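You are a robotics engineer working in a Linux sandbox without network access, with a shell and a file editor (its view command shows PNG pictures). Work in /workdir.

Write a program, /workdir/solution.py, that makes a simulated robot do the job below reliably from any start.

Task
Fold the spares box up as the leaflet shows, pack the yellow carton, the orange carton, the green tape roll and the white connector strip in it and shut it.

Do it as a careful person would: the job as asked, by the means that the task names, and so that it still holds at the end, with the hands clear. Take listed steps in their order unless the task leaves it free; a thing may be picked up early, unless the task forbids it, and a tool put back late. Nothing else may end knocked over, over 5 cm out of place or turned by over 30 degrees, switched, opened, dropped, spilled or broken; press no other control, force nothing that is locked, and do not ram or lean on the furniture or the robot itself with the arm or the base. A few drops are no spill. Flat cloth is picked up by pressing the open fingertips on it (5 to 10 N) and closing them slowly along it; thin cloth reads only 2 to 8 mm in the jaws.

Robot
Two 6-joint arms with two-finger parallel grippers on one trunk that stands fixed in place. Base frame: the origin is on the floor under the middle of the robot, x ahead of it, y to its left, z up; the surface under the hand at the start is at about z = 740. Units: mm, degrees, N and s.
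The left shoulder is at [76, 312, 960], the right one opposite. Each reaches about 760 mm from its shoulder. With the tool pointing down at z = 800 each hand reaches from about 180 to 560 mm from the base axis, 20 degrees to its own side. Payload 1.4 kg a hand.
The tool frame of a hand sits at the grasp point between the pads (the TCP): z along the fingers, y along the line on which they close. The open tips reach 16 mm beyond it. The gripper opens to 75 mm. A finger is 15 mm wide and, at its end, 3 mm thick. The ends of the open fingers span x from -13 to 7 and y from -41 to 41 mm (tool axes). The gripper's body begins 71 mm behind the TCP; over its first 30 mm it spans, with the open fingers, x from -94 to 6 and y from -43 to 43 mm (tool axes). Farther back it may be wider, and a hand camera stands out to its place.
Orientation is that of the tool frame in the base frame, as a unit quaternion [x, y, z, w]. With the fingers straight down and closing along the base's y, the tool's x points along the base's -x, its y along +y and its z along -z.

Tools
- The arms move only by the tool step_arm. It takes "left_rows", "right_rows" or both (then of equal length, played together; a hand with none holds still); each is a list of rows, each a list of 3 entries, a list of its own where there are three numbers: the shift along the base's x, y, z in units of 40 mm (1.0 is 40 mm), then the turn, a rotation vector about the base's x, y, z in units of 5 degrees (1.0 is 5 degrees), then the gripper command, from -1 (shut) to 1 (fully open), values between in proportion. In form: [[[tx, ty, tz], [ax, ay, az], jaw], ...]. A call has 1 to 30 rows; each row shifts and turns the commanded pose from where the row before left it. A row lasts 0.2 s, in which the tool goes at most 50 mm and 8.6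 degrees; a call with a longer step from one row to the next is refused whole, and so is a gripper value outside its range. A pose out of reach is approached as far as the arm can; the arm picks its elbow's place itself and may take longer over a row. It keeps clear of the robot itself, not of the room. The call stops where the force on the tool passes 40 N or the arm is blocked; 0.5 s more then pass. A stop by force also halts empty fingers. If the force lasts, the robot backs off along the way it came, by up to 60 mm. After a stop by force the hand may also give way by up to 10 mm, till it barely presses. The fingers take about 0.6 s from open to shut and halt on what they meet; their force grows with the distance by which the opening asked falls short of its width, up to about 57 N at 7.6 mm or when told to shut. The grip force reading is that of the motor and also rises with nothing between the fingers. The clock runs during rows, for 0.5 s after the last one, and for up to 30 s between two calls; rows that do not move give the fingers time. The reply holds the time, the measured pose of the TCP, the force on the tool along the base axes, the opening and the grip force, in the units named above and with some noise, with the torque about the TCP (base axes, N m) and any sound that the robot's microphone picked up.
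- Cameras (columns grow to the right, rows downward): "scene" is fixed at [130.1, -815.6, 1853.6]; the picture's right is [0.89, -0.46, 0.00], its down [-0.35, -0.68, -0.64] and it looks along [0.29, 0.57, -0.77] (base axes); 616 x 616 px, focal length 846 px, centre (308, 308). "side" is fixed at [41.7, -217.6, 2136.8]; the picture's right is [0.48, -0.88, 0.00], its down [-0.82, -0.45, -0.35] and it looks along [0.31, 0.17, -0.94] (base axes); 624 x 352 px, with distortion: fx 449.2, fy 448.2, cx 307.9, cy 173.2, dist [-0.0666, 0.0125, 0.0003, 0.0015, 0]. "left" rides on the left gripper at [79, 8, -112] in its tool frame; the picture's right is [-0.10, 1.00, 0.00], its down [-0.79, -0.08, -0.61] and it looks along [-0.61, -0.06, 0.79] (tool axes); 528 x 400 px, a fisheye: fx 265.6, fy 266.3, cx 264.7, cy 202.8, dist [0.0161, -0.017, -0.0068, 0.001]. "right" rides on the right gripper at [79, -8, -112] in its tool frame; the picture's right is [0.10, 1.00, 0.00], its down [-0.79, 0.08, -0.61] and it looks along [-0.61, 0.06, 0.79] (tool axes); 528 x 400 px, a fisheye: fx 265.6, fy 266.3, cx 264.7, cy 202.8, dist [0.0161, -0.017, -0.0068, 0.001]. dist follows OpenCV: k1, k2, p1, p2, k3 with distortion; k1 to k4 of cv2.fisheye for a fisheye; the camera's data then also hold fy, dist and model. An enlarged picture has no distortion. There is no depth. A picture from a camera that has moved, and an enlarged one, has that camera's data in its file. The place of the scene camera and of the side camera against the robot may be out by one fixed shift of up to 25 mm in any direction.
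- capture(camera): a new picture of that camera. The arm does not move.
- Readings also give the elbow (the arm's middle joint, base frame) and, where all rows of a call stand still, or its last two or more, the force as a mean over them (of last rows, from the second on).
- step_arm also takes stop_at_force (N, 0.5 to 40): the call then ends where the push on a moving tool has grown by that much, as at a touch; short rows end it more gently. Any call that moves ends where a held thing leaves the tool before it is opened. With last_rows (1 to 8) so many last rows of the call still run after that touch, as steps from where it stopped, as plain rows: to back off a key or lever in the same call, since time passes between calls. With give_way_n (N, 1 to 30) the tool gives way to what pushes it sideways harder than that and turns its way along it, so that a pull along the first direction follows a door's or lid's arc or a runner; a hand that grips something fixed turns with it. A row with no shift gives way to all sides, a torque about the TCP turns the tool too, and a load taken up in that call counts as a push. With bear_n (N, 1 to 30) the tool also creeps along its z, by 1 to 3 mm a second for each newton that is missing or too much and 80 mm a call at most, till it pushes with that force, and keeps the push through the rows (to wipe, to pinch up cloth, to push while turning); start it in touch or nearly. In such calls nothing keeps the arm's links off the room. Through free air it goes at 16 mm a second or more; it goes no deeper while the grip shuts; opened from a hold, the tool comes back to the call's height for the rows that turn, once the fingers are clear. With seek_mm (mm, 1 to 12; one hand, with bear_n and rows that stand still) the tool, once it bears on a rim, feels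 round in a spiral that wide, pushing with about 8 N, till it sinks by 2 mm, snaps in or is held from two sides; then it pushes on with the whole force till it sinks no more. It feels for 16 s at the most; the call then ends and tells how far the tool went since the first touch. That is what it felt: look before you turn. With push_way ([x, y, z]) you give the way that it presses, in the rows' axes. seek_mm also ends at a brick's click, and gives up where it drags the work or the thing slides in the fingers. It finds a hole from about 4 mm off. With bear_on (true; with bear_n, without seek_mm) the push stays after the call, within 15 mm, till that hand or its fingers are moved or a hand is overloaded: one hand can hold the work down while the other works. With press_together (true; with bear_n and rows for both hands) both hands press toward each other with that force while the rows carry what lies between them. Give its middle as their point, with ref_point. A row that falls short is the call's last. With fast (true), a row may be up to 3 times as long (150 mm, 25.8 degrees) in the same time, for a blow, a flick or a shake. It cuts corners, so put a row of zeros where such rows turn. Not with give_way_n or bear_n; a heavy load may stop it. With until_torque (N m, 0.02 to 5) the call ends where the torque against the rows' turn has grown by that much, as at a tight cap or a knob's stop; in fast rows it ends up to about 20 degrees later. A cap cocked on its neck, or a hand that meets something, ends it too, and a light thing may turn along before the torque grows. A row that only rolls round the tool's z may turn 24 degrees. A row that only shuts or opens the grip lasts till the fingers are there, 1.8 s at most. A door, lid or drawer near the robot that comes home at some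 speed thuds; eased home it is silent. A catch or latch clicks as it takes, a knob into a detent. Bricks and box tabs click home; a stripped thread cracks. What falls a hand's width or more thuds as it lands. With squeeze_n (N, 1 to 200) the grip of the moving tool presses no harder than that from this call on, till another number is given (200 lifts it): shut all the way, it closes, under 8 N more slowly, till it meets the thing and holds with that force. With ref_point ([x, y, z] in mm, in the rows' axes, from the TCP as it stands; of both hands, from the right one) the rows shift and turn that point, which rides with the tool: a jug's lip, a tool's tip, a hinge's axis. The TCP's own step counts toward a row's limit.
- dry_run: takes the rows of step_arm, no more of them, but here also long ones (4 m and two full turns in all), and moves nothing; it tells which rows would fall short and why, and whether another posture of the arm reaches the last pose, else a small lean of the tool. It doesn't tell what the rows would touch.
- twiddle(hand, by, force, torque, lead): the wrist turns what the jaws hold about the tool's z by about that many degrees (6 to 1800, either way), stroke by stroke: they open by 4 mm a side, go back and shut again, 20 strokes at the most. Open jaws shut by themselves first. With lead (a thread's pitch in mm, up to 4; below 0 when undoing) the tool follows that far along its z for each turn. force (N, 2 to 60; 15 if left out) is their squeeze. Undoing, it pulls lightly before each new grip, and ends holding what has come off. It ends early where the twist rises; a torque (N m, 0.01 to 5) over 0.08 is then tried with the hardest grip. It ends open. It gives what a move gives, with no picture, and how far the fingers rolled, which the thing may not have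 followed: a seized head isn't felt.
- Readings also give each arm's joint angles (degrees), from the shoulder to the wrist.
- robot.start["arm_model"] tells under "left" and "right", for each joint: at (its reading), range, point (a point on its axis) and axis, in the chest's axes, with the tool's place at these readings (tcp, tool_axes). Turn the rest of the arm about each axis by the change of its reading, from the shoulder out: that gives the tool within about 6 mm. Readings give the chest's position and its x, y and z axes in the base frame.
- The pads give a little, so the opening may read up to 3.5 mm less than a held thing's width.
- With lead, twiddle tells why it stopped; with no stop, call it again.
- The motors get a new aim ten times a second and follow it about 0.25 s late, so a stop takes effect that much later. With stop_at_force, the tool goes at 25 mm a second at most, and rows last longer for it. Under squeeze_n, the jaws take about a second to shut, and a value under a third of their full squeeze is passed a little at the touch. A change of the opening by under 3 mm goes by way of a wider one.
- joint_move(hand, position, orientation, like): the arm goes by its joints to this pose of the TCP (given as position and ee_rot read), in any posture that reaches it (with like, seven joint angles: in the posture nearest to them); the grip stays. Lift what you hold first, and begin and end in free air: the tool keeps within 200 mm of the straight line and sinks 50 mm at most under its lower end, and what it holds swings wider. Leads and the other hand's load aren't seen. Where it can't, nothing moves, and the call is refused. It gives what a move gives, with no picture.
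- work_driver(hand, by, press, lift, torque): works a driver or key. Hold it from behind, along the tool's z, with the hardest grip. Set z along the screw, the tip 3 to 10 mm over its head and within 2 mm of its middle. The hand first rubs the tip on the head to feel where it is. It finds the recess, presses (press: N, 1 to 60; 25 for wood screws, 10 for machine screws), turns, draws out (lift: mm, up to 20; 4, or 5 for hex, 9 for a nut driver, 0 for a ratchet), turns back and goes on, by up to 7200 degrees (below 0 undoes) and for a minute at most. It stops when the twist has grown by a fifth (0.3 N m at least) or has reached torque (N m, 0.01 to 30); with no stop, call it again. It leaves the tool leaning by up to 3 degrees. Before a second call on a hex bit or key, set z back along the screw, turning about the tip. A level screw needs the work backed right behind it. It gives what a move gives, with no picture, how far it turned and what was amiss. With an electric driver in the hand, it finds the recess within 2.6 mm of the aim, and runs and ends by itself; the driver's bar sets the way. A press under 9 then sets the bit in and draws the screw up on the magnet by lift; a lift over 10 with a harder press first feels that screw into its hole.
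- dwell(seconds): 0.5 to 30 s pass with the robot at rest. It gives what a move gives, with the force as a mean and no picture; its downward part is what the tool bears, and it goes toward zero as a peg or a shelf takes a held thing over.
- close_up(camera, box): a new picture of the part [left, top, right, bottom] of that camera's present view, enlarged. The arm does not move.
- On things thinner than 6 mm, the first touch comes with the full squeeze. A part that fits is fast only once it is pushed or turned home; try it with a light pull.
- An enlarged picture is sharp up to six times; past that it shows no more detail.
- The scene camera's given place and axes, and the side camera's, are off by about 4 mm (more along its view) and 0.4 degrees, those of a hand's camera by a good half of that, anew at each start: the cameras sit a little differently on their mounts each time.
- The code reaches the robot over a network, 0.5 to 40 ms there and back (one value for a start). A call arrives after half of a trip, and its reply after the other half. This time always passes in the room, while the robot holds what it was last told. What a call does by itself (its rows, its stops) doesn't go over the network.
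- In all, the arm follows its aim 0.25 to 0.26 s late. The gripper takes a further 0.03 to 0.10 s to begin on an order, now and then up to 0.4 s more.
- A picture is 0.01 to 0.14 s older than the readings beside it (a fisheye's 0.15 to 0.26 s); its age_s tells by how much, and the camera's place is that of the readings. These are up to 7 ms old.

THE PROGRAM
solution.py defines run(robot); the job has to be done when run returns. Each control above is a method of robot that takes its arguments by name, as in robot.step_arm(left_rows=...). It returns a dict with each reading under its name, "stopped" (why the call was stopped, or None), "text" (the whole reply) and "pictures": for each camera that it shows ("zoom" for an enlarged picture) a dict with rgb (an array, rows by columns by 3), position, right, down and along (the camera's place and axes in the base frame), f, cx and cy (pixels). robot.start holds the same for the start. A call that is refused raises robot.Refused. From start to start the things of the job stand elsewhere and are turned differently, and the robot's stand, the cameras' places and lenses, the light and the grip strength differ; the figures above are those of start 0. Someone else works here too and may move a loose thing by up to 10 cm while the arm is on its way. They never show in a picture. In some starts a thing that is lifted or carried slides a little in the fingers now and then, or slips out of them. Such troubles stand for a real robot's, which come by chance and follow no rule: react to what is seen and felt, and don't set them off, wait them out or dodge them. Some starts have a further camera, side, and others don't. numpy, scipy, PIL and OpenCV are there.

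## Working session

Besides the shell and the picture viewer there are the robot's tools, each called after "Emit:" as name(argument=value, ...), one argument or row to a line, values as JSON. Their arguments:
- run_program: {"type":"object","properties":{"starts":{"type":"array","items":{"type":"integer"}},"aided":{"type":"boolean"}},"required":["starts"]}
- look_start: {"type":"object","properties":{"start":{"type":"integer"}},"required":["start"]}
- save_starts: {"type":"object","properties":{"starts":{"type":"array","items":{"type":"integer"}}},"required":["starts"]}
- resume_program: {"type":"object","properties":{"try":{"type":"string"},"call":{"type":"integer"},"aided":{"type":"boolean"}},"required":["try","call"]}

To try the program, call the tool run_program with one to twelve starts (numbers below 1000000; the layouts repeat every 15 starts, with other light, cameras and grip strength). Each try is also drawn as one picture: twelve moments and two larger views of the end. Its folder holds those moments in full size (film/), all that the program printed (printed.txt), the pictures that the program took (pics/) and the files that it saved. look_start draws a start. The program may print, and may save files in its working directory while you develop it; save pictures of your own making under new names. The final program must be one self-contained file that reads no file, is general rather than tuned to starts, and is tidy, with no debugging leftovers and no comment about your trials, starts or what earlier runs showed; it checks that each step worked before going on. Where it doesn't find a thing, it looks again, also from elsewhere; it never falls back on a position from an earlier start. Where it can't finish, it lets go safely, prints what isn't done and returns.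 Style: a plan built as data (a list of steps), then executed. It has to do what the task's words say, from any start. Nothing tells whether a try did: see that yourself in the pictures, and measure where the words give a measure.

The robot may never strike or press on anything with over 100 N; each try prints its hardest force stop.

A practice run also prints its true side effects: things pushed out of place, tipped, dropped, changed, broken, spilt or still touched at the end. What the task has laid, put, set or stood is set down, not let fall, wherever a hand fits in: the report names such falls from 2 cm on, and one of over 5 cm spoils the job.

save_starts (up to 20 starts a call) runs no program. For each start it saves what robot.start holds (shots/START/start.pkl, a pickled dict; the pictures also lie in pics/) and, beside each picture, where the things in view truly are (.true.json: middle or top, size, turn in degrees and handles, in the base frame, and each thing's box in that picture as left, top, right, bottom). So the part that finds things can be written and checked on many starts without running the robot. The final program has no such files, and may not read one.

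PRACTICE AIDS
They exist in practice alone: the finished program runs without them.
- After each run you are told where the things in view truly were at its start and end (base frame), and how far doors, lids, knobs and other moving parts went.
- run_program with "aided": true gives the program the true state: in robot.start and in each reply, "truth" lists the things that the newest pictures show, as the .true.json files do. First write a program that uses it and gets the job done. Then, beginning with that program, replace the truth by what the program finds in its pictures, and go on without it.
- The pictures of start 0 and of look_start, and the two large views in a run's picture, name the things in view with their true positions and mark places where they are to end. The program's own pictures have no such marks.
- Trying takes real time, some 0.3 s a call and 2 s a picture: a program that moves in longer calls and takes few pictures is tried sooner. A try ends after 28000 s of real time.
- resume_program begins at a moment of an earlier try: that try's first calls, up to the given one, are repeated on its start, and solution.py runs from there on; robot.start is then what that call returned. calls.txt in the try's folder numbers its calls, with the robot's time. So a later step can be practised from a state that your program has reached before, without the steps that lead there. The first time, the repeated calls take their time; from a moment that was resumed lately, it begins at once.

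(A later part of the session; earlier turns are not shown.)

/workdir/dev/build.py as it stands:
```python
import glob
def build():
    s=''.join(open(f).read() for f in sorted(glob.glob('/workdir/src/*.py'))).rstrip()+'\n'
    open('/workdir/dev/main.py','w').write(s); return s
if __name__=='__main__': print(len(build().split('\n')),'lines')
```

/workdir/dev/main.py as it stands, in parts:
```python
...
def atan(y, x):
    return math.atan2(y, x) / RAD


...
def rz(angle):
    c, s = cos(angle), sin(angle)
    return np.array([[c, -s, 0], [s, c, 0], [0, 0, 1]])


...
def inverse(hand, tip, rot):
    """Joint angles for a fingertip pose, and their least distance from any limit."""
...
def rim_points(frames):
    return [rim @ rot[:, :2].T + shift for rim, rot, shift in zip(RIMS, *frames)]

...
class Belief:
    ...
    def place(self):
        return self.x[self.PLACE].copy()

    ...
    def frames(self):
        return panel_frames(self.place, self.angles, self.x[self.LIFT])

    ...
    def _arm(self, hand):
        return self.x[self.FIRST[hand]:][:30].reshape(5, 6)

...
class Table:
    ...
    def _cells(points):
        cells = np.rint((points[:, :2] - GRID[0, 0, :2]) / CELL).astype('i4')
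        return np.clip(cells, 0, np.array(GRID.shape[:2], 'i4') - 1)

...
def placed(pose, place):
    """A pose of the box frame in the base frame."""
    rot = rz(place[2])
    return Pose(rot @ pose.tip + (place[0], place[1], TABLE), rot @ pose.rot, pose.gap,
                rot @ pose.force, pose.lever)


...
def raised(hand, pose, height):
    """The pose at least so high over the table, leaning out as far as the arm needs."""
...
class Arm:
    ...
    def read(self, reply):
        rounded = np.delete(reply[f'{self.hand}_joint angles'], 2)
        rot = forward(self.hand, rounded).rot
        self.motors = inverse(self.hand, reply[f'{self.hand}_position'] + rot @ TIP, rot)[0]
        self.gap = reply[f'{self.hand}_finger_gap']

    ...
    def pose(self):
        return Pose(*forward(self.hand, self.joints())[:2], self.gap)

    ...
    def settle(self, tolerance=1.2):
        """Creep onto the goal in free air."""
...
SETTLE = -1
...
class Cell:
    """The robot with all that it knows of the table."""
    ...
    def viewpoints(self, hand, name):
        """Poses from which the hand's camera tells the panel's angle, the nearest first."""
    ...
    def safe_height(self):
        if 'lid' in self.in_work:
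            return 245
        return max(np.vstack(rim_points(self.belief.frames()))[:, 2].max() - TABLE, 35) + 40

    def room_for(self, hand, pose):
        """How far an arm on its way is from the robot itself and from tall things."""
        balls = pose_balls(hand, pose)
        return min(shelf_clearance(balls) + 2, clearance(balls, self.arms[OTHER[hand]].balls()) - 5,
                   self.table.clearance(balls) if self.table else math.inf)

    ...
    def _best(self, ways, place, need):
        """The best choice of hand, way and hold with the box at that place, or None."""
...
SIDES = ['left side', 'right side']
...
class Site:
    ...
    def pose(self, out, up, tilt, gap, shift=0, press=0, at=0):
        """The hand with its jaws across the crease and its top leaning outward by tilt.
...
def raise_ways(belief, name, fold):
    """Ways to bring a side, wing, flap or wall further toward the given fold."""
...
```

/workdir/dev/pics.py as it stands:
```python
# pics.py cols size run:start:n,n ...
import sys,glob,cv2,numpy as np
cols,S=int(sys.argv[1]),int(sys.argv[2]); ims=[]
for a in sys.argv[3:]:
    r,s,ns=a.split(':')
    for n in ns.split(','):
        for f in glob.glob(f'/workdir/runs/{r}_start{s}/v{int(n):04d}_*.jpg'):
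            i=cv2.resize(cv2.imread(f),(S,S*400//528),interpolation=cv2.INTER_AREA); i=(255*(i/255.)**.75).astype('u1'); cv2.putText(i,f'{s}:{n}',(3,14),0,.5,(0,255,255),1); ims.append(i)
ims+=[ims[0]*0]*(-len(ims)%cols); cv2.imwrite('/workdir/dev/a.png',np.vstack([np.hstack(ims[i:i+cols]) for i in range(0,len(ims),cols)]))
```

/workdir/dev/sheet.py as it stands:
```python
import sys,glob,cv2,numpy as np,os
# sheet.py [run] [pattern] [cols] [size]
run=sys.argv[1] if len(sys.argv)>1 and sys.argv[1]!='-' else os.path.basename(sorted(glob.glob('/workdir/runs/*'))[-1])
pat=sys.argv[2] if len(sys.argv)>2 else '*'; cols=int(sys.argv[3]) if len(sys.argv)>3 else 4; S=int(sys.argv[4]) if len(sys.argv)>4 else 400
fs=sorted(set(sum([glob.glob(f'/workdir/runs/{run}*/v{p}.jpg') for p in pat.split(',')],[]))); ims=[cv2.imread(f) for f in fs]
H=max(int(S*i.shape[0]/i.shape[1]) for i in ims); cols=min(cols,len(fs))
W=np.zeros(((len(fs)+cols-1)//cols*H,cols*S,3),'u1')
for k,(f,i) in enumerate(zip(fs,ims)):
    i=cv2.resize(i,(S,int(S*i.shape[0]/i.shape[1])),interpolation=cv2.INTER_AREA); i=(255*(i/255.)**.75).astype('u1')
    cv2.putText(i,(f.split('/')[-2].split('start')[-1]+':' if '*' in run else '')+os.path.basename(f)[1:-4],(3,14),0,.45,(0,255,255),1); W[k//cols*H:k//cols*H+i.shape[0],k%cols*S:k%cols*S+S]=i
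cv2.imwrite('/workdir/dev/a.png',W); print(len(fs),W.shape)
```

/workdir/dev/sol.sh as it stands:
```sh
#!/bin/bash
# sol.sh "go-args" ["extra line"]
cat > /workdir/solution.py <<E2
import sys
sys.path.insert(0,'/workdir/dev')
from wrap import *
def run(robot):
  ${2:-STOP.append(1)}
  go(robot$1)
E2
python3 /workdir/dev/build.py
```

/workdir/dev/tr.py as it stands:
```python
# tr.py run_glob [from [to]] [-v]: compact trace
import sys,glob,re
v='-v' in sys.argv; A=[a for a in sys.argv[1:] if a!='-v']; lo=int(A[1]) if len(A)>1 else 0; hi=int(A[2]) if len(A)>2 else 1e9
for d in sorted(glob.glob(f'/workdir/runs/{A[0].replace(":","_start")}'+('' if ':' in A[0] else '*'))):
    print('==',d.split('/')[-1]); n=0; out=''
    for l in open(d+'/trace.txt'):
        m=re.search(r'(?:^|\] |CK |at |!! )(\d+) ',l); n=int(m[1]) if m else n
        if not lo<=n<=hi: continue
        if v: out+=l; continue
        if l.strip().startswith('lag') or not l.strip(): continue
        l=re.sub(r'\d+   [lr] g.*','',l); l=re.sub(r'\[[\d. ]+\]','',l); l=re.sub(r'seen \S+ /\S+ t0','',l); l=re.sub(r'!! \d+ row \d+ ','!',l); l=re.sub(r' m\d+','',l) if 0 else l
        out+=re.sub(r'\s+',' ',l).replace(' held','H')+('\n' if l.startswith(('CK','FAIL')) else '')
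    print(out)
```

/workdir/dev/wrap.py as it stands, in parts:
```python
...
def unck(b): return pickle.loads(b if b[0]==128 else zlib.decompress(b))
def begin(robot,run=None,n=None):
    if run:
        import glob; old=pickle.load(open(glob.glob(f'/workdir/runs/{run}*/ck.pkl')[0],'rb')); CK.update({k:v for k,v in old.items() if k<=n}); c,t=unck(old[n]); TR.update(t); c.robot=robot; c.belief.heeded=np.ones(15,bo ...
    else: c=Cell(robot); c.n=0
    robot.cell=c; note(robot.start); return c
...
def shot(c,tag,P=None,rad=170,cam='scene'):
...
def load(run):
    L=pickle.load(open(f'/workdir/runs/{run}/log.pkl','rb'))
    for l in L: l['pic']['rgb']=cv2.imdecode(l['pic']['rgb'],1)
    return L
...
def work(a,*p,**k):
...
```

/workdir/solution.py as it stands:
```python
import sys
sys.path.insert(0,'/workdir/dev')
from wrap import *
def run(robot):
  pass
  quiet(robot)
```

View /workdir/dev/a.png

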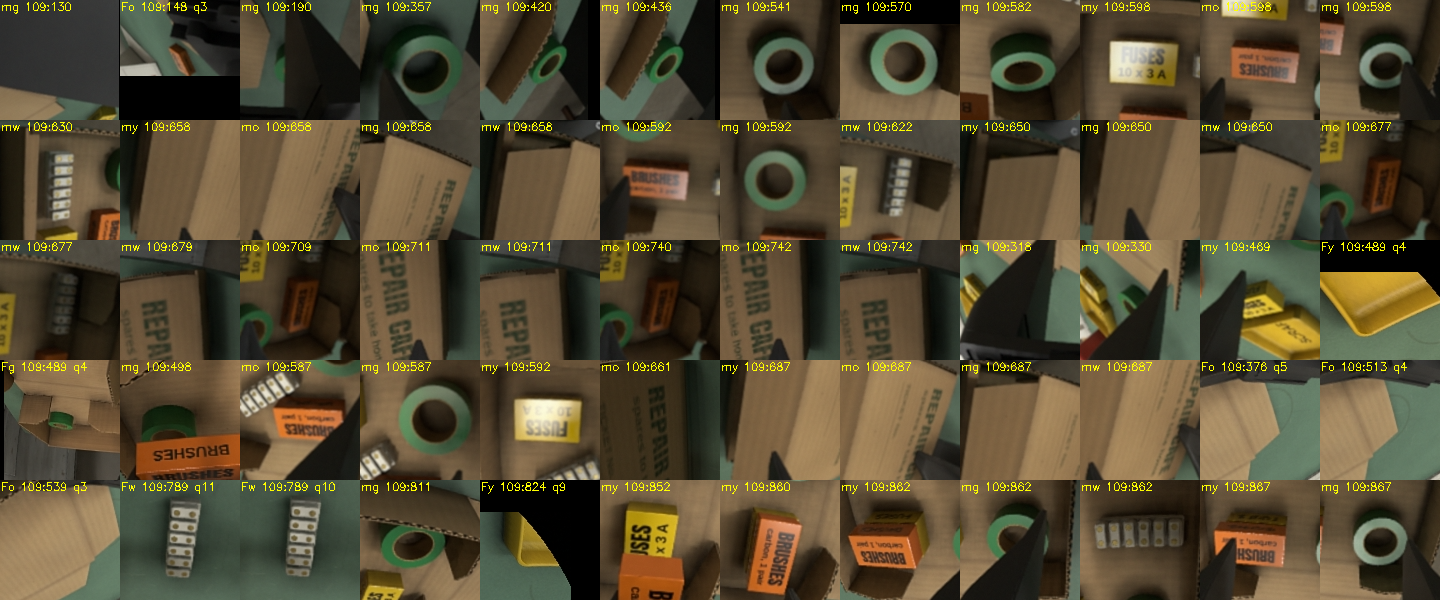

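```bash
cd /workdir/dev && export OMP_NUM_THREADS=1 OPENBLAS_NUM_THREADS=1 && python3 - <<'EOF'
from wrap import *
ims=[]
for s in (1,9,11):
    K=pickle.load(open(f'/workdir/runs/113_start{s}/ck.pkl','rb')); c,_=unck(K[26])
    ways=[w for n in SIDES for w in raise_ways(c.belief,n,150)]; ch=c._best(ways,c.belief.place,5)
    p=placed(ch.way.legs[-1].poses[-1],c.belief.place); print(s,ch.hand,p.tip,p.rot[:,0],p.rot[:,2],inverse('right',p.tip,p.rot))
    a=c.arms['right']; a.goal=p
    try: r=raised('right',p,c.safe_height()); print(r.tip,c.room_for('right',r),len(list(c.viewpoints('right','right side'))))
    except Failed as e: print(e)
    h=(c.table.room==0).sum(0); im=cv2.applyColorMap(np.uint8(h*8),cv2.COLORMAP_JET); im[c.table.depth<0]=0
    for rim in rim_points(c.belief.frames()): cv2.polylines(im,[c.table._cells(rim)[:,::-1].copy()],True,(255,255,255))
    im=cv2.resize(im[::-1,::-1],None,fx=1.7,fy=1.7,interpolation=0); 
    sc=cv2.imread(f'/workdir/runs/113_start{s}/v0015_r.jpg'); sc=cv2.resize(sc,(im.shape[1],360)); ims.append(np.vstack([im,sc]))
cv2.imwrite('a.png',np.hstack(ims))
EOF
python3 tr.py 113 | grep -E "==|step 1 " | cut -c1-700; python3 tr.py 109 | grep -E "==|step 1 " | cut -c1-700
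```

```text
1 right [ 521.7 -255.   799.9] [ 0.3 -0.9 -0. ] [ 0.5  0.2 -0.9] (array([  9.2,  28.4, 117. ,   6.1,  85.6, -98. ]), np.float64(19.973244939807614))
[ 521.7 -255.   815. ] 96.0 0
== 113_start1
== 113_start11
== 113_start12
[r ls m96] 42 ls=15/15 [r ls m370] 53 ls=67/66 [r ls m450H] 67 ls=83/84 [r slide 416,-185,-15 m20] 78 l=0/? [r rs m163] 95 rs=32/31 [r rs m400] 106 rs=79/79 CK 106 step 1 
== 113_start3
[r rs m91] 42 rs=14/16 [r rs m366] 54 rs=67/67 [r rs m446H] 69 rs=85/84 [r slide 445,-99,148 m16] 80 l=0/? [r ls m163] 96 ls=29/31 [r ls m446] 108 ls=88/89 CK 108 step 1 
== 113_start6
[r ls m78] 41 ls=12/12 [r ls m305] 56 ls=33/34 [r ls m359] 68 ls=65/65 [r ls m434H] 83 ls=83/84 [r slide 436,-187,13 m20] !! 91 ["right hand out of reach, approached as far as the arm can: row 1 (row 1: the arm can't take that pose from this posture; short by 0.0 mm and 3.0 degrees)"]   NOFIT 95 95 l=0/? [r rs m167] 111 rs=26/31 [r rs m245] !(right): theH thing left the tool  132 rs=53/54 [r rs m450H] 148 rs=86/85 CK 148 step 1 
== 113_start7
[r rs m163] 42 rs=34/30 [r rs m265] 60 rs=60/58 [r rs m446H] 76 rs=87/85 [r ls m96] 95 ls=16/16 [r ls m370] 107 ls=67/66 [r ls m450H] 121 ls=83/83 CK 121 step 1 
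== 113_start8
[r rs m168] !(right): the arm was blocked  !(right): theH thing left the tool  47 rs=18/24 [r rs m218] 65 rs=48/48 [r rs m450H] 81 rs=86/85 [r ls m120] 100 ls=20/21 [r ls m361] !(right): theH thing left the tool  113 ls=67/66 [r ls m450H] 128 ls=85/85 CK 128 step 1 
== 113_start9
== 109_start10
[r rs m168] 42 rs=28/31 [r rs m253] 58 rs=53/54 [r rs m450H] 74 rs=86/86 [r ls m120] !(right): theH thing left the tool  93 ls=20/21 [r ls m356] !! 94 ["right hand out of reach, approached as far as the arm can: row 24 (row 24: the arm would meet the robot's body; short by 9.0 mm and 5.0 degrees)"]  !! 95 ["right hand out of reach, approached as far as the arm can: row 1 (row 1: the arm would meet the robot's body; short by 1.0 mm and 4.0 degrees)"]  !! 96 ["right hand out of reach, approached as far as the arm can: row 1 (row 1: the arm would meet the robot's body; short by 2.0 mm and 4.0 degrees)"]  !! 97 ["right hand out of reach, approached as far as the arm can: row 1 (row 1: the arm wo
== 109_start14
[r rs m168] 43 rs=29/30 [r rs m251] !(right): theH thing left the tool  !(right): theH thing left the tool  68 rs=57/59 [r rs m450H] 84 rs=85/84 [r ls m120] !(right): theH thing left the tool  103 ls=20/20 [r ls m361] !(right): force 40 N  116 ls=68/67 [r ls m450H] 130 ls=85/84 CK 130 step 1 
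== 109_start2
[r ls m96] 42 ls=15/16 [r ls m363] 54 ls=68/67 [r ls m450H] 66 ls=84/83 [r slide 455,-235,-3 m20] 76 l=0/? [r rs m167] 92 rs=30/31 [r rs m259] 108 rs=61/59 [r rs m450H] 124 rs=84/85 CK 124 step 1 
== 109_start5
[r ls m96] 41 ls=15/15 [r ls m363] 54 ls=66/66 [r ls m450H] 66 ls=83/82 [r slide 468,-282,-17 m20] 76 l=0/? [r rs m163] 93 rs=26/30 [r rs m243] 109 rs=57/57 [r rs m446H] 125 rs=86/85 CK 125 step 1 [ WARN:0@0.493] global loadsave.cpp:275 findDecoder imread_('/workdir/runs/113_start1/v0015_r.jpg'): can't open/read file: check file path/integrity
Traceback (most recent call last):
  File "<stdin>", line 13, in <module>
cv2.error: OpenCV(4.12.0) /io/opencv/modules/imgproc/src/resize.cpp:4208: error: (-215:Assertion failed) !ssize.empty() in function 'resize'
```

```bash
cd /workdir/dev && export OMP_NUM_THREADS=1 OPENBLAS_NUM_THREADS=1 && grep -h -A3 "rs m16" ../runs/113_start{7,8,12,6}/trace.txt ../runs/109_start{5,10,14}/trace.txt | grep -E " g[0-9]+/[0-9]+N.*g6[23]|lag|!!" | cut -c1-150; python3 - <<'EOF'
from wrap import *
ims=[]
for r,s in ((113,1),(113,9),(113,11),(113,7),(113,8),(109,10),(109,14)):
    K=pickle.load(open(f'/workdir/runs/{r}_start{s}/ck.pkl','rb')); c,_=unck(K[min(K)])
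    ways=[w for n in SIDES for w in raise_ways(c.belief,n,150)]; ch=c._best(ways,c.belief.place,5)
    p0=ch.way.legs[1].poses[-1]; p=placed(p0,c.belief.place); print(s,ch.hand,p0.tip,p0.rot[:,0],inverse('right',p.tip,p.rot)[0], c.belief._arm('right')[0])
    if len(ims)<3:
        h=(c.table.room==0).sum(0); im=cv2.applyColorMap(np.uint8(h*8),cv2.COLORMAP_JET); im[c.table.depth<0]=0
        for rim in rim_points(c.belief.frames()): cv2.polylines(im,[c.table._cells(rim)[:,::-1].copy()],True,(255,255,255))
        im=cv2.resize(im[::-1,::-1],None,fx=1.6,fy=1.6,interpolation=0); import glob
        sc=cv2.imread(sorted(glob.glob(f'/workdir/runs/113_start{s}/v0*.jpg'))[-1]); sc=cv2.resize(sc,(im.shape[1],340)); ims.append(np.vstack([im,sc]))
cv2.imwrite('a.png',np.hstack(ims))
EOF
```

```text
[r rs m163] 40   r g51/4N(0,-3,-3) rs0 | g44/13N(-11,-1,-9) rs60 | g62/0N(3,1,3) rs30
[r rs m265] 57   r g43/0N(1,-2,-1) rs34 | g28/0N(-12,1,-10) rs108 | g62/0N(5,2,6) rs58
[r rs m168]    !! 36 row 7 (right): the arm was blocked 
      lag r 1,6,2,15,3,-4 mm -99,9,-101 q -7,45,133,-52,96,92 g41/36
   !! 37 row 1 (right): the held thing left the tool 
      lag r 1,0,-1,7,2,1 mm -14,2,-19 q -8,46,133,-52,95,92 g36/36
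[r rs m163] 93   r g50/0N(0,-3,-1) rs0 | g44/14N(-10,-3,-8) rs60 | g62/0N(6,1,8) rs31
[r rs m167] 109   r g51/0N(-1,-2,-1) rs1 | g44/15N(-10,0,-10) rs61 | g62/0N(5,2,4) rs31
[r rs m245]    !! 121 row 4 (right): the held thing left the tool 
      lag r -1,8,16,-13,1,-1 mm -104,-26,-98 q 9,42,111,-6,87,86 g31/31
[r rs m163] 91   r g51/0N(2,-2,-3) rs1 | g44/14N(-9,-3,-9) rs60 | g62/0N(7,-1,4) rs30
[r rs m243] 107   r g46/0N(-2,-1,-3) rs35 | g30/0N(-13,-2,-13) rs106 | g62/0N(6,-1,3) rs57
[r rs m168] 40   r g51/0N(-2,0,-3) rs1 | g44/14N(-12,-4,-8) rs60 | g62/0N(4,-1,4) rs31
[r rs m253] 56   r g45/0N(-2,0,-2) rs33 | g32/11N(-14,-2,-9) rs100 | g63/0N(3,-2,6) rs54
[r rs m168] 40   r g51/1N(-1,-5,-5) rs1 | g44/15N(-12,-4,-10) rs60 | g62/0N(6,-1,4) rs30
[r rs m251]    !! 53 row 4 (right): the held thing left the tool 
      lag r 1,4,6,5,4,-1 mm -83,3,-61 q -7,39,111,7,96,97 g30/30
1 right [105.   45.    0.4] [-0. -1.  0.] [ 11.3  60.4  65.4  57.4  90.4 -97. ] [-0.3 -0.2  0.1 -0.4 -2.9 -1.9]
9 right [105.  -45.    0.4] [-0.  1.  0.] [-12.2  54.3  77.2  51.5  89.5  98.8] [ 0.2 -0.4 -0.2 -2.2 -0.5  1.8]
11 right [105.  -45.    0.4] [-0.  1.  0.] [-24.9  66.   54.1  63.   90.3  85.4] [-0.  -0.5 -0.3  0.6  1.2 -2.1]
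7 right [105.  -45.    0.4] [-0.  1.  0.] [ -8.5  70.3  45.5  67.2  89.3 102.6] [-1.6 -0.4  0.1 -0.6 -3.2  1.2]
8 right [105.   -0.    0.4] [-0.  1.  0.] [-9.4 67.8 50.6 64.8 89.7 95.2] [ 0.2 -0.2 -0.3 -2.1  0.3  2.3]
10 right [105.    0.    0.4] [-0. -1.  0.] [  9.5  57.5  71.   54.6  89.4 -79.1] [ 1.2 -0.   0.4 -0.8  1.9 -2. ]
14 right [105.   -0.    0.4] [-0.  1.  0.] [ -4.2  61.7  62.7  58.7  89.4 100.1] [-0.4  0.4  0.3 -0.7 -0.6 -0.7]
```

View /workdir/dev/a.png

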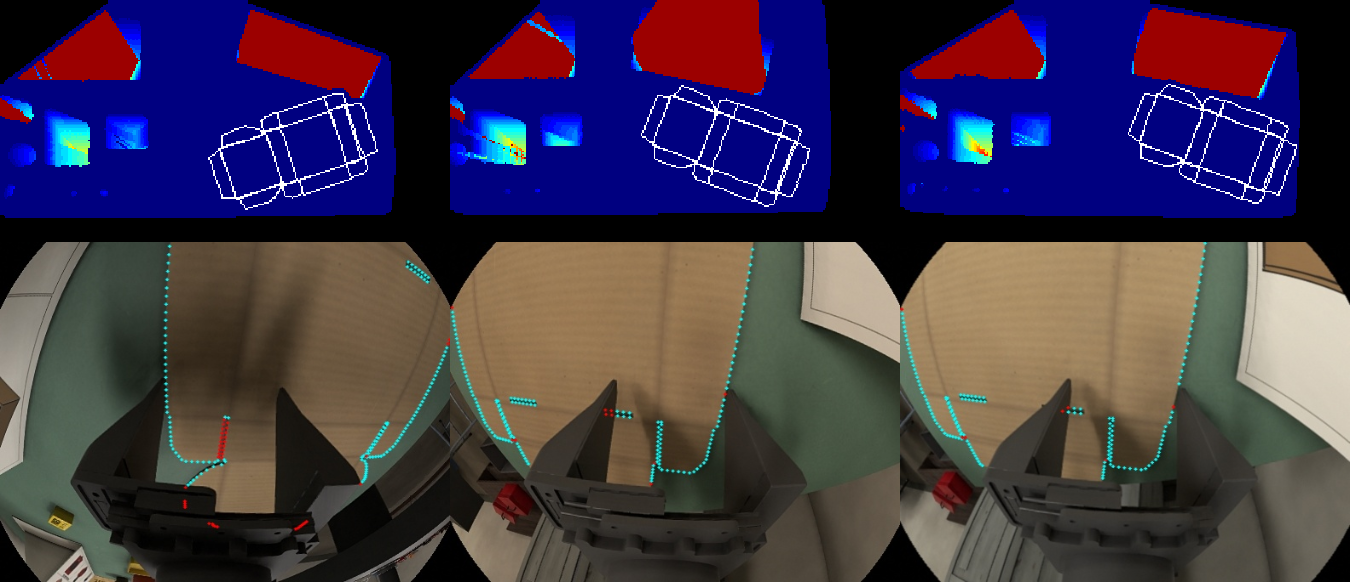

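```bash
cd /workdir/dev && ls ../runs/113_start{1,9,11}/pics/000_side.png; for s in 1 9 11 7; do sed -n 33,40p ../runs/113_start$s/calls.txt | cut -c1-170; echo; done
```

```text
../runs/113_start1/pics/000_side.png
../runs/113_start11/pics/000_side.png
../runs/113_start9/pics/000_side.png
33 82.0 s step_arm
34 84.2 s step_arm
35 86.0 s step_arm
36 88.0 s step_arm
37 94.5 s dwell
38 95.5 s step_arm
39 97.2 s step_arm
40 99.0 s step_arm

33 82.4 s step_arm
34 85.0 s step_arm
35 86.3 s step_arm
36 88.4 s step_arm
37 94.9 s dwell
38 95.8 s step_arm
39 97.6 s step_arm
40 99.1 s step_arm

33 82.4 s step_arm
34 85.7 s step_arm
35 87.8 s step_arm
36 89.6 s step_arm
37 91.5 s step_arm
38 98.0 s dwell
39 99.0 s step_arm
40 100.7 s step_arm

33 83.5 s step_arm
34 85.6 s step_arm
35 87.0 s step_arm
36 88.9 s step_arm
37 95.4 s dwell
38 96.3 s step_arm
39 98.0 s step_arm
40 99.7 s step_arm
```

```bash
cd /workdir/dev && cat > exp_l.py <<'EOF'
from wrap import *
import wrap as W
def fine(cam='right'):
    def follow(s,h,legs,place):
        a=s.arms[h]
        for i,leg in enumerate(legs):
            P=[placed(p,place) for p in leg.poses]
            groups=[P] if i not in(1,2) else [P[:2],P[2:]] if i==1 else [P[:3],P[3:5],P[5:7],P[7:9],P[9:11],P[11:]]
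            for g in groups:
                a.work(*g,**leg.options); p=a.pose(); gf=s.last[h+'_gripper_force']; F=s.F[h]@rz(place[2])
                if i in(1,2):
                    o=p.tip+p.rot[:,1]*np.sign(p.rot[:,1]@rz(place[2])[:,0])*8
                    shot(s,'e',o,42,cam); y=p.rot[:,2]@rz(place[2]); gy=a.goal.rot[:,2]@rz(place[2])
                    print(s.n,'g%.1f/%.0f'%(a.gap,gf),'d',(p.tip-a.goal.tip)@rz(place[2]),'tilt %.1f/%.1f lean %.1f'%(atan(-y[0],-y[2]),atan(-gy[0],-gy[2]),atan(y[1],-y[2])),F,FRESH.get('right side',{}).get('now'))
            if leg.pause==SETTLE: a.settle()
        raise StopIteration
    Cell.follow=follow
EOF
./sol.sh ",'113_start1',26" "import exp_l; exp_l.fine()"; sed -i "s/'113_start1'/'113_start1\/..\/113_start1\/'/" ../solution.py; sed -i "s#glob.glob(f'/workdir/runs/{run}\*/ck.pkl')\[0\]#(glob.glob(f'/workdir/runs/{run}/ck.pkl')+glob.glob(f'/workdir/runs/{run}*/ck.pkl'))[0]#" wrap.py; ./sol.sh ",'113_start1',26" "import exp_l; exp_l.fine()"
```

```text
2020 lines
2020 lines
```

Emit:
resume_program(
  try="113_start1",
  call=26,
  aided=true,
)

```text
start 1: the program ran to its end; ended at 90 s after 32 calls; force stops 0; side effects: none; picture: runs/114_start1/film.png
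truly, at the start (base frame, mm): spares box middle [448.0, -332.0, 741.0], turned 18.0 degrees; yellow carton middle [675.0, 52.0, 749.0], turned -114.0 degrees; spares box inside top [448.0, -330.0, 743.0], turned 18.0 degrees; orange carton middle [428.0, 148.0, 749.0], turned -177.0 degrees; green tape roll middle [299.0, 195.0, 749.0], turned 113.0 degrees; white connector strip middle [532.0, -15.0, 748.0], turned 72.0 degrees; spares box back wall middle [416.0, -231.0, 741.0], turned to -0.0 degrees (shut 90.0, open 0.0); spares box left back ear middle [311.0, -265.0, 741.0], turned to 0.0 degrees (shut 90.0, open 0.0); spares box lid middle [385.0, -135.0, 741.0], turned to 0.0 degrees (shut 90.0, open 0.0); spares box left lid wing middle [289.0, -163.0, 741.0], turned to 0.0 degrees (shut 90.0, open 0.0); brass thumb nut middle [305.0, 415.0, 747.0], turned -90.0 degrees; ring burr middle [305.0, 490.0, 752.0], turned -90.0 degrees; coffee grinder middle [445.0, 415.0, 808.0], turned -90.0 degrees; rusty burr middle [305.0, 325.0, 755.0], turned -90.0 degrees; spares box right back ear middle [521.0, -198.0, 741.0], turned to 0.0 degrees (shut 90.0, open 0.0); spares box left side middle [343.0, -366.0, 741.0], turned to 0.0 degrees (shut 90.0, open 0.0)
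truly, at the end (base frame, mm): spares box middle [453.0, -332.0, 741.0], turned 18.0 degrees; yellow carton middle [675.0, 52.0, 749.0], turned -114.0 degrees; spares box inside top [452.0, -330.0, 743.0], turned 18.0 degrees; orange carton middle [428.0, 148.0, 749.0], turned -177.0 degrees; green tape roll middle [299.0, 195.0, 749.0], turned 113.0 degrees; white connector strip middle [532.0, -15.0, 748.0], turned 72.0 degrees; spares box right side middle [555.0, -298.0, 752.0], turned to 26.2 degrees (shut 90.0, open 0.0); spares box right back ear middle [522.0, -198.0, 752.0], turned to 0.4 degrees (shut 90.0, open 0.0); spares box back wall middle [420.0, -231.0, 741.0], turned to -0.0 degrees (shut 90.0, open 0.0); spares box right front ear middle [589.0, -400.0, 752.0], turned to 0.4 degrees (shut 90.0, open 0.0); spares box right lid wing middle [483.0, -101.0, 742.0], turned to 0.0 degrees (shut 90.0, open 0.0); spares box front wall middle [486.0, -432.0, 742.0], turned to 0.2 degrees (shut 90.0, open 0.0); spares box lid middle [388.0, -136.0, 741.0], turned to 0.0 degrees (shut 90.0, open 0.0); spares box wall top middle [494.0, -458.0, 742.0], turned to -0.0 degrees (shut 90.0, open 0.0); spares box left side middle [347.0, -366.0, 742.0], turned to 0.0 degrees (shut 90.0, open 0.0); rusty burr middle [305.0, 325.0, 755.0], turned -90.0 degrees
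truly, parts that move: spares box back wall turns from 90 (shut) to 0 (open) degrees: -0 at the start, -0 to 0.2 on the way, -0 at the end; spares box left back ear turns from 90 (shut) to 0 (open) degrees: 0 at the start, 0 to 0.3 on the way, 0.3 at the end; spares box lid turns from 90 (shut) to 0 (open) degrees: 0 at the start, -0.2 to 0 on the way, 0 at the end; spares box left lid wing turns from 90 (shut) to 0 (open) degrees: 0 at the start, 0 to 0 on the way, 0 at the end; spares box right back ear turns from 90 (shut) to 0 (open) degrees: 0 at the start, 0 to 0.4 on the way, 0.4 at the end; spares box left side turns from 90 (shut) to 0 (open) degrees: 0 at the start, 0 to 0 on the way, 0 at the end; spares box left front ear turns from 90 (shut) to 0 (open) degrees: -0 at the start, -0 to -0 on the way, -0 at the end; spares box front wall turns from 90 (shut) to 0 (open) degrees: -0 at the start, -0 to 0.4 on the way, 0.2 at the end
[r rs m163] 34 g74.6/0 d [-3.7  0.5 -0.6] tilt 3.1/2.5 lean -0.4 [ 7.  -2.6 11.4] 0.0
37 g51.9/3 d [-0.6  2.  -0.5] tilt 3.2/3.1 lean 0.2 [-9.6  1.1 14.2] 0.8
40 g48.7/15 d [-4.4  2.8  0.3] tilt 1.4/0.5 lean 0.1 [ 7.9 -1.5 17.3] 3.7
43 g48.8/14 d [-8.3  2.5 -2.3] tilt -3.7/-5.0 lean 0.5 [ 6.9  1.1 16.2] 8.9
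46 g48.2/12 d [-9.7  2.8 -3.1] tilt -10.0/-12.0 lean 0.6 [ 5.1  0.7 17.2] 15.9
49 g44.1/16 d [-13.1   3.5  -5.6] tilt -19.6/-22.0 lean 1.0 [ 4.4  1.2 16.3] 25.7
52 g44.1/16 d [-14.4   3.7  -7.7] tilt -28.7/-32.0 lean 1.0 [ 3.8  0.7 17.4] 35.0
55 g43.9/14 d [-10.6   2.9  -8.3] tilt -53.9/-56.0 lean 0.1 [-5.6  3.7 21.8] 59.8
```

```bash
cd /workdir/dev && python3 sheet.py 114 '*se' 4 340
```

```text
8 (680, 1360, 3)
```

View /workdir/dev/a.png

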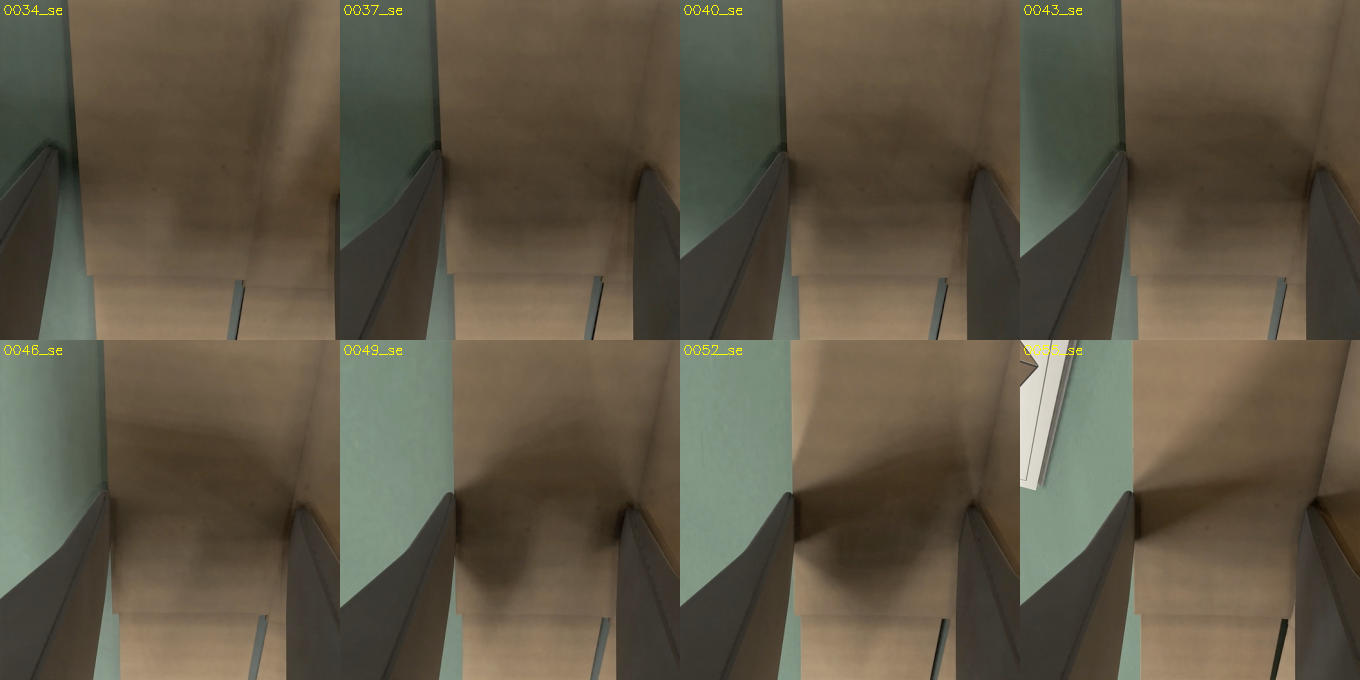

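```bash
cd /workdir/dev && python3 tr.py 113:8 306 420 -v | cut -c1-170 | head -40; python3 tr.py 113:6 330 660 | cut -c1-1200;  python3 tr.py 113:6 626 705 -v | cut -c1-600
```

```text
== 113_start8
[r slide 443,-317,-6 m20] 313   r g44/0N(-1,-3,-1) | g2/58N(-2,-2,-2) | g44/0N(1,-2,2)
315 seen 443,-318,-7 /433,-319,-7 t0 l=0/? [185.4 301.2]
[r llw m76] 328   r g43/0N(3,1,1) llw1 | g37/11N(9,3,-1) llw29 | g54/0N(6,1,3) llw12
330 seen 447,-317,-8 /436,-321,-9 t0 llw=12/12 [116.2 139.8]
[r llw m305] 339   r g0/44N(6,1,2) llw10 | g0/45N(2,-1,-9) llw10 | g40/0N(5,2,3) llw10
343 seen 451,-322,-12 /440,-326,-12 t0 llw=9/10 [118.4 135.3]
[r llw m102] 355   r g43/0N(1,3,0) llw14 | g36/11N(6,5,-2) llw43 | g54/0N(5,3,2) llw21
357 seen 454,-324,-13 /441,-328,-13 t0 llw=18/21 [115.2 138.8]
[r llw m310] 367   r g2/58N(7,-2,4) llw36 | g2/58N(11,3,3) llw93 | g41/0N(5,1,2) llw52
369 seen 452,-320,-15 /443,-325,-15 t0 llw=50/52 [149.7 167.3]
[r llw m443 held]    !! 374 row 2 (left): the arm was blocked (hand on something outside) 
      lag l 0,8,4,10,4,0 mm -83,59,-119 q 31,73,49,17,64,-6 g0/0
      lag r -1,-2,3,0,-2,0 mm -13,5,-1 q -8,4,103,76,90,-9 g75/75
   !! 377 row 3 (left): the arm was blocked (hand on something outside) 
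      lag l -1,7,5,11,6,-2 mm -75,73,-115 q 31,74,47,19,65,-7 g0/0
   !! 380 row 4 (left): the arm was blocked (hand on something outside) 
      lag l 0,4,6,12,6,-2 mm -75,63,-96 q 31,73,48,19,65,-7 g0/0
   !! 383 row 3 (left): the arm was blocked (hand on something outside) 
      lag l -1,5,4,12,4,-2 mm -71,62,-93 q 31,73,49,18,65,-7 g0/0
   !! 386 row 3 (left): the arm was blocked (hand on something outside) 
      lag l 0,7,4,11,6,0 mm -79,64,-115 q 31,74,47,19,65,-6 g0/0
   !! 389 row 3 (left): the arm was blocked (hand on something outside) 
      lag l -1,5,4,12,6,-2 mm -67,68,-96 q 31,72,50,18,65,-7 g0/0

FAILED at 389 the left hand met too much force
395 seen 453,-324,-14 /443,-324,-14 t0 llw=50/? [187.  241.3]
[r llw m443 held]    !! 401 row 2 (left): the arm was blocked (hand on something outside) 
      lag l 0,8,3,11,4,0 mm -82,60,-119 q 32,71,52,15,64,-6 g0/0
   !! 404 row 3 (left): the arm was blocked (hand on something outside) 
      lag l -1,7,4,12,6,-2 mm -75,72,-114 q 31,73,49,18,65,-7 g0/0
   !! 407 row 3 (left): the arm was blocked (hand on something outside) 
      lag l 0,4,5,12,6,0 mm -74,62,-95 q 32,72,50,18,65,-6 g0/0
   !! 410 row 3 (left): the arm was blocked (hand on something outside) 
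      lag l -1,5,5,12,6,-2 mm -67,69,-95 q 31,72,50,18,65,-7 g0/0
   !! 412 row 4 (left): the arm was blocked (hand on something outside) 
      lag l 0,6,3,9,4,0 mm -63,48,-95 q 32,72,51,17,65,-6 g0/0
   !! 414 row 2 (left): the arm was blocked (hand on something outside) 
      lag l -1,6,3,9,2,-2 mm -59,52,-93 q 31,72,51,17,64,-7 g0/0

== 113_start6
[l rlw m166] 346 rlw=33/34 [l rlw m455] 358 rlw=86/86 [r slide 515,-151,17 m20]  NOFIT 366 366 l=0/? [l llw m94] 383 llw=15/16 [l llw m361] !(left): force 40 N  396 llw=67/66 [l llw m465H] 409 llw=86/? CK 409 step 7 
[l lf m74] 427 lf=12/12 [l lf m336] 438 lf=53/54 CK 438 step 8 
[l pick green t210 l34 s0] 449 True gap 47.9 496,219,74 / 507,234,166 z777 t0 -> box -36,44,60 457 473,-115,77 / 475,-118,-172 z752 t0 [l pick orang t0 l0 s0] 472 True gap 28.8 388,271,88 / 403,267,-92 z791 t1 -> table 385,210,0 479 385,210,0 / 397,205,-180 z749 t0 [r pick orang t90 l34 s0] 492 True gap 56.6 390,208,180 / 393,186,-179 z772 t1 -> box 42,-20,270 499 568,-153,287 / 570,-158,107 z752 t0 [l pick white t270 l30 s0] 511 True gap 59.0 619,309,103 / 605,294,-78 z773 t2 -> table 385,210,0 518 385,210,0 / 387,207,178 z748 t0 [r pick white t90 l34 s0] 530 True gap 59.8 380,212,-6 / 380,187,179 z771 t1 -> box -18,-30,0 538 512,-180,17 / 507,-180,-159 z751 t0 FAILED at 542 no hand can take the yellow carton 
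547 lf=52/? [l pick yello t180 l15 s0] 557 True gap 33.5 582,131,161 / 553,136,-17 z776 t2 -> table 385,210,60 562 385,210,60 / 396,226,-119 z749 t0 [r pick yello t0 l34 s0] 574 True gap 33.5 393,232,62 / 386,206,-120 z771 t0 -> box 36,44,0 582 539,-93,19 / 537,-101,-162 z752 t0 CK 584 step 9 
[r slide 478,-116,10 m16] 591 l=0/? [l bw m45] 620 bw=3/0 l=15/18 lf=52/54 [l bw m45] 653 bw=1/0 l=18/18 lf=53/54 CK 653 step 10 
[r slide 442,-110,2 m20] 
== 113_start6
[l bw m45] 647   l g9/50N(2,-2,0) l18 lf54 | g2/51N(-5,0,-1) l18 lf54 | g2/51N(-4,13,0)F1,0,5 l42 lf54 T7 | g2/51N(-1,2,0)F2,-3,3 l46 lf54 T3 | g30/0N(-3,-1,0) l19 lf54 | g34/0N(3,-5,-2) l18 lf54
653 seen 483,-111,11 /479,-114,10 t0 bw=1/0 l=18/18 lf=53/54 [337.  382.4]
CK 653 step 10
[r slide 442,-110,2 m20] 660   r g44/0N(3,1,3) | g2/51N(4,3,0) | g44/0N(7,6,4)
662 seen 442,-109,2 /441,-112,1 t0 l=18/? [200.5 248.3]
[l bw m27] 695   l g0/37N(4,-1,-3) l18 lf54 | g0/39N(-6,0,-3) l18 lf54 | g0/39N(-1,10,-6) bw10 l65 | g0/39N(12,26,-17)F0,-5,-1 bw15 l91 | g22/0N(1,2,-4) bw5 l66 | g22/0N(2,20,-5)F1,-5,-1 bw15 l91

FAILED at 695 the card does not give way
   NOFIT 703 [14.  75.8]
   NOFIT 703 [12.5 91.8]
705 seen 453,-139,-6 /455,-142,-7 t0 bw=7/6 l=45/46 lf=55/54 [185.3 194.5]
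```

```bash
cd /workdir/dev && python3 - <<'EOF'
import glob,re,numpy as np
B=[];O=[]
for f in glob.glob('../runs/*/trace.txt')+glob.glob('../runs/*/printed.txt'):
    for m in re.finditer(r'row (\d+) \((l|r)\w+\): (.*)\n\s+lag (l|r) (\S+) mm (\S+)',open(f).read()):
        if m[2]!=m[4]: continue
        q=np.array(eval(m[5])); d=np.array(eval(m[6])); (B if 'blocked' in m[3] else O).append((int(np.linalg.norm(d)),int(abs(q).max()),int(m[1])))
print(sorted(B)); print(sorted(O)[-25:])
EOF
python3 pics.py 3 420 113:6:594,596,620,665,667,705; ls ../runs/113_start6/v059*; python3 tr.py 113:6 590 621 -v | cut -c1-400
```

```text
[(76, 9, 3), (85, 12, 3), (88, 12, 2), (93, 12, 3), (95, 11, 2), (95, 11, 2), (95, 11, 2), (95, 11, 2), (95, 12, 3), (96, 11, 3), (98, 13, 3), (103, 13, 3), (118, 15, 3), (121, 9, 2), (123, 9, 4), (125, 13, 3), (132, 12, 3), (134, 18, 3), (135, 12, 3), (135, 12, 3), (135, 12, 3), (137, 12, 4), (141, 15, 7), (141, 16, 7), (147, 18, 2), (153, 11, 3), (154, 12, 3), (155, 11, 3), (156, 10, 2), (156, 11, 2), (164, 10, 3)]
[(37, 7, 3), (38, 8, 3), (58, 8, 4), (65, 5, 8), (65, 7, 4), (73, 9, 3), (79, 6, 8), (91, 12, 8), (97, 11, 1), (103, 6, 4), (110, 7, 2), (110, 8, 4), (115, 8, 4), (116, 11, 4), (121, 15, 4), (122, 11, 4), (126, 10, 4), (142, 13, 3), (143, 8, 1), (144, 10, 6), (144, 10, 6), (144, 16, 4), (145, 16, 4), (152, 16, 4), (191, 20, 7)]
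../runs/113_start6/v0591_r.jpg
../runs/113_start6/v0594_r.jpg
../runs/113_start6/v0596_l.jpg
== 113_start6
591 seen 479,-117,11 /479,-121,9 t0 l=0/? [177.  234.2]
[l bw m45] 617   l g9/51N(-3,3,-3) l-0 lf54 | g2/51N(-3,0,-1) l0 lf54 | g2/51N(-4,19,0)F0,-1,4 l44 lf54 T9 | g2/51N(-3,8,0)F1,-4,3 l47 lf54 T5 | g30/0N(-3,-2,0) l19 lf54 | g34/0N(-4,8,-5) l18 lf54
620 seen 479,-108,10 /478,-111,9 t0 bw=3/0 l=15/18 lf=52/54 [286.5 325.3]
```

```bash
cd /workdir/dev && for r in 109 113; do python3 tr.py $r | grep -E "step 2 " | sed 's/!! [0-9]* \["[^]]*\]//g' | cut -c1-420; done; grep -h "\[. rbe" ../runs/113_start{3,6,7,8,12}/trace.txt | cut -c1-200
```

```text
[r lfe m-41H] 182 lfe=80/83 [r lbe m-41H] 197 lbe=84/83 [r rfe m-46H] 206 rfe=82/84 [r rbe m-51H] 221 rbe=83/82 CK 221 step 2 
[r lbe m-41H] 145 lbe=84/84 [r lfe m-41H] 154 lfe=83/84 [r rfe m-46H] 163 rfe=81/83 [r slide 444,-261,-4 m20] 174 l=0/? [r rbe m-46H] 186 rbe=82/83 CK 186 step 2 
[r lfe m-41H] 133 lfe=80/83 [r lbe m-41H] 148 lbe=84/84 [r rfe m-46H] 157 rfe=82/83 [r slide 437,-236,-8 m20] 168 l=0/? [r rbe m-51H] 180 rbe=82/82 CK 180 step 2 
[r lbe m-41H] 141 lbe=80/83 [r lfe m-41H] 150 lfe=82/83 [r rfe m-46H] 159 rfe=81/83 [r slide 445,-316,-20 m20] 171 l=0/? [r rbe m-51H] 183 rbe=78/77 CK 183 step 2 
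[r lbe m-41H] 119 lbe=86/83 [r rfe m-46H] 128 rfe=81/83 [r lfe m-46H] 137 lfe=82/83 [r rbe m-51H] 146 rbe=79/78 CK 146 step 2 
[r lbe m-46H] 121 lbe=83/83 [l rfe m-41H] 136 rfe=84/84 [l slide 465,-101,155 m16] 146 l=0/? [r rbe m-51H] 157 rbe=82/84 [r slide 402,-155,164 m20]  NOFIT 167 167 l=0/? [r lfe m-51H] !! 169 ['left hand out of reach, approached as far as the arm can: row 27 (row 27: the arm would meet the other arm; short by 18.0 mm and 2.0 degrees)']  !! 170 ['left hand out of reach, approached as far as the arm can: row 1 (row 1: th
[r lfe m-41H] 157 lfe=83/84 [r lbe m-41H] 172 lbe=85/83 [r rfe m-46H] 181 rfe=80/81 [r rbe m-51H] 196 seen 442,-184,15 /443,-191,14 t2 rbe=78/76 CK 196 step 2 
[r lfe m-46H] 130 lfe=84/84 [r lbe m-41H] 146 lbe=88/84 [r slide 492,-257,-19 m20] 158 l=0/? [r rfe m-46H] 171 rfe=83/84 [r slide 439,-268,-20 m20]  NOFIT 181  NOFIT 181 181 l=0/? [r rbe m-51H] 193 rbe=79/78 CK 193 step 2 
[r lfe m-41H] 138 lfe=82/83 [r lbe m-41H] 154 lbe=82/83 [r rfe m-46H] 163 rfe=81/83 [r slide 440,-315,-16 m20] 175 l=0/? [r rbe m-51H] 187 rbe=80/79 CK 187 step 2 
[r rbe m-51 held] 155   r g40/0N(4,2,1) rbe-0 | g2/52N(4,-1,1) rbe80 | g2/52N(3,-2,2) rbe140 | g40/0N(0,0,-2) rbe84
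[r rbe m-51 held] 194   r g40/0N(-1,4,-1) rbe-2 | g2/51N(2,4,0) rbe79 T4 | g3/51N(11,12,-5) rbe129 | g40/0N(1,1,0) rbe76
[r rbe m-51 held] 191   r g40/0N(1,-7,-1) rbe-3 | g2/56N(8,-4,-5) rbe80 | g3/56N(5,7,-3) rbe132 T5 | g40/0N(3,-6,-1) rbe78
[r rbe m-51 held] 185   r g40/0N(-1,3,0) rbe-5 | g2/58N(0,0,-6) rbe80 | g2/59N(5,6,-7) rbe133 | g40/0N(1,3,1) rbe79
[r rbe m-51 held] 144   r g40/0N(0,0,1) rbe-0 | g2/52N(4,1,-4) rbe79 | g2/51N(3,5,-4) rbe132 | g40/0N(-1,1,2) rbe78
```

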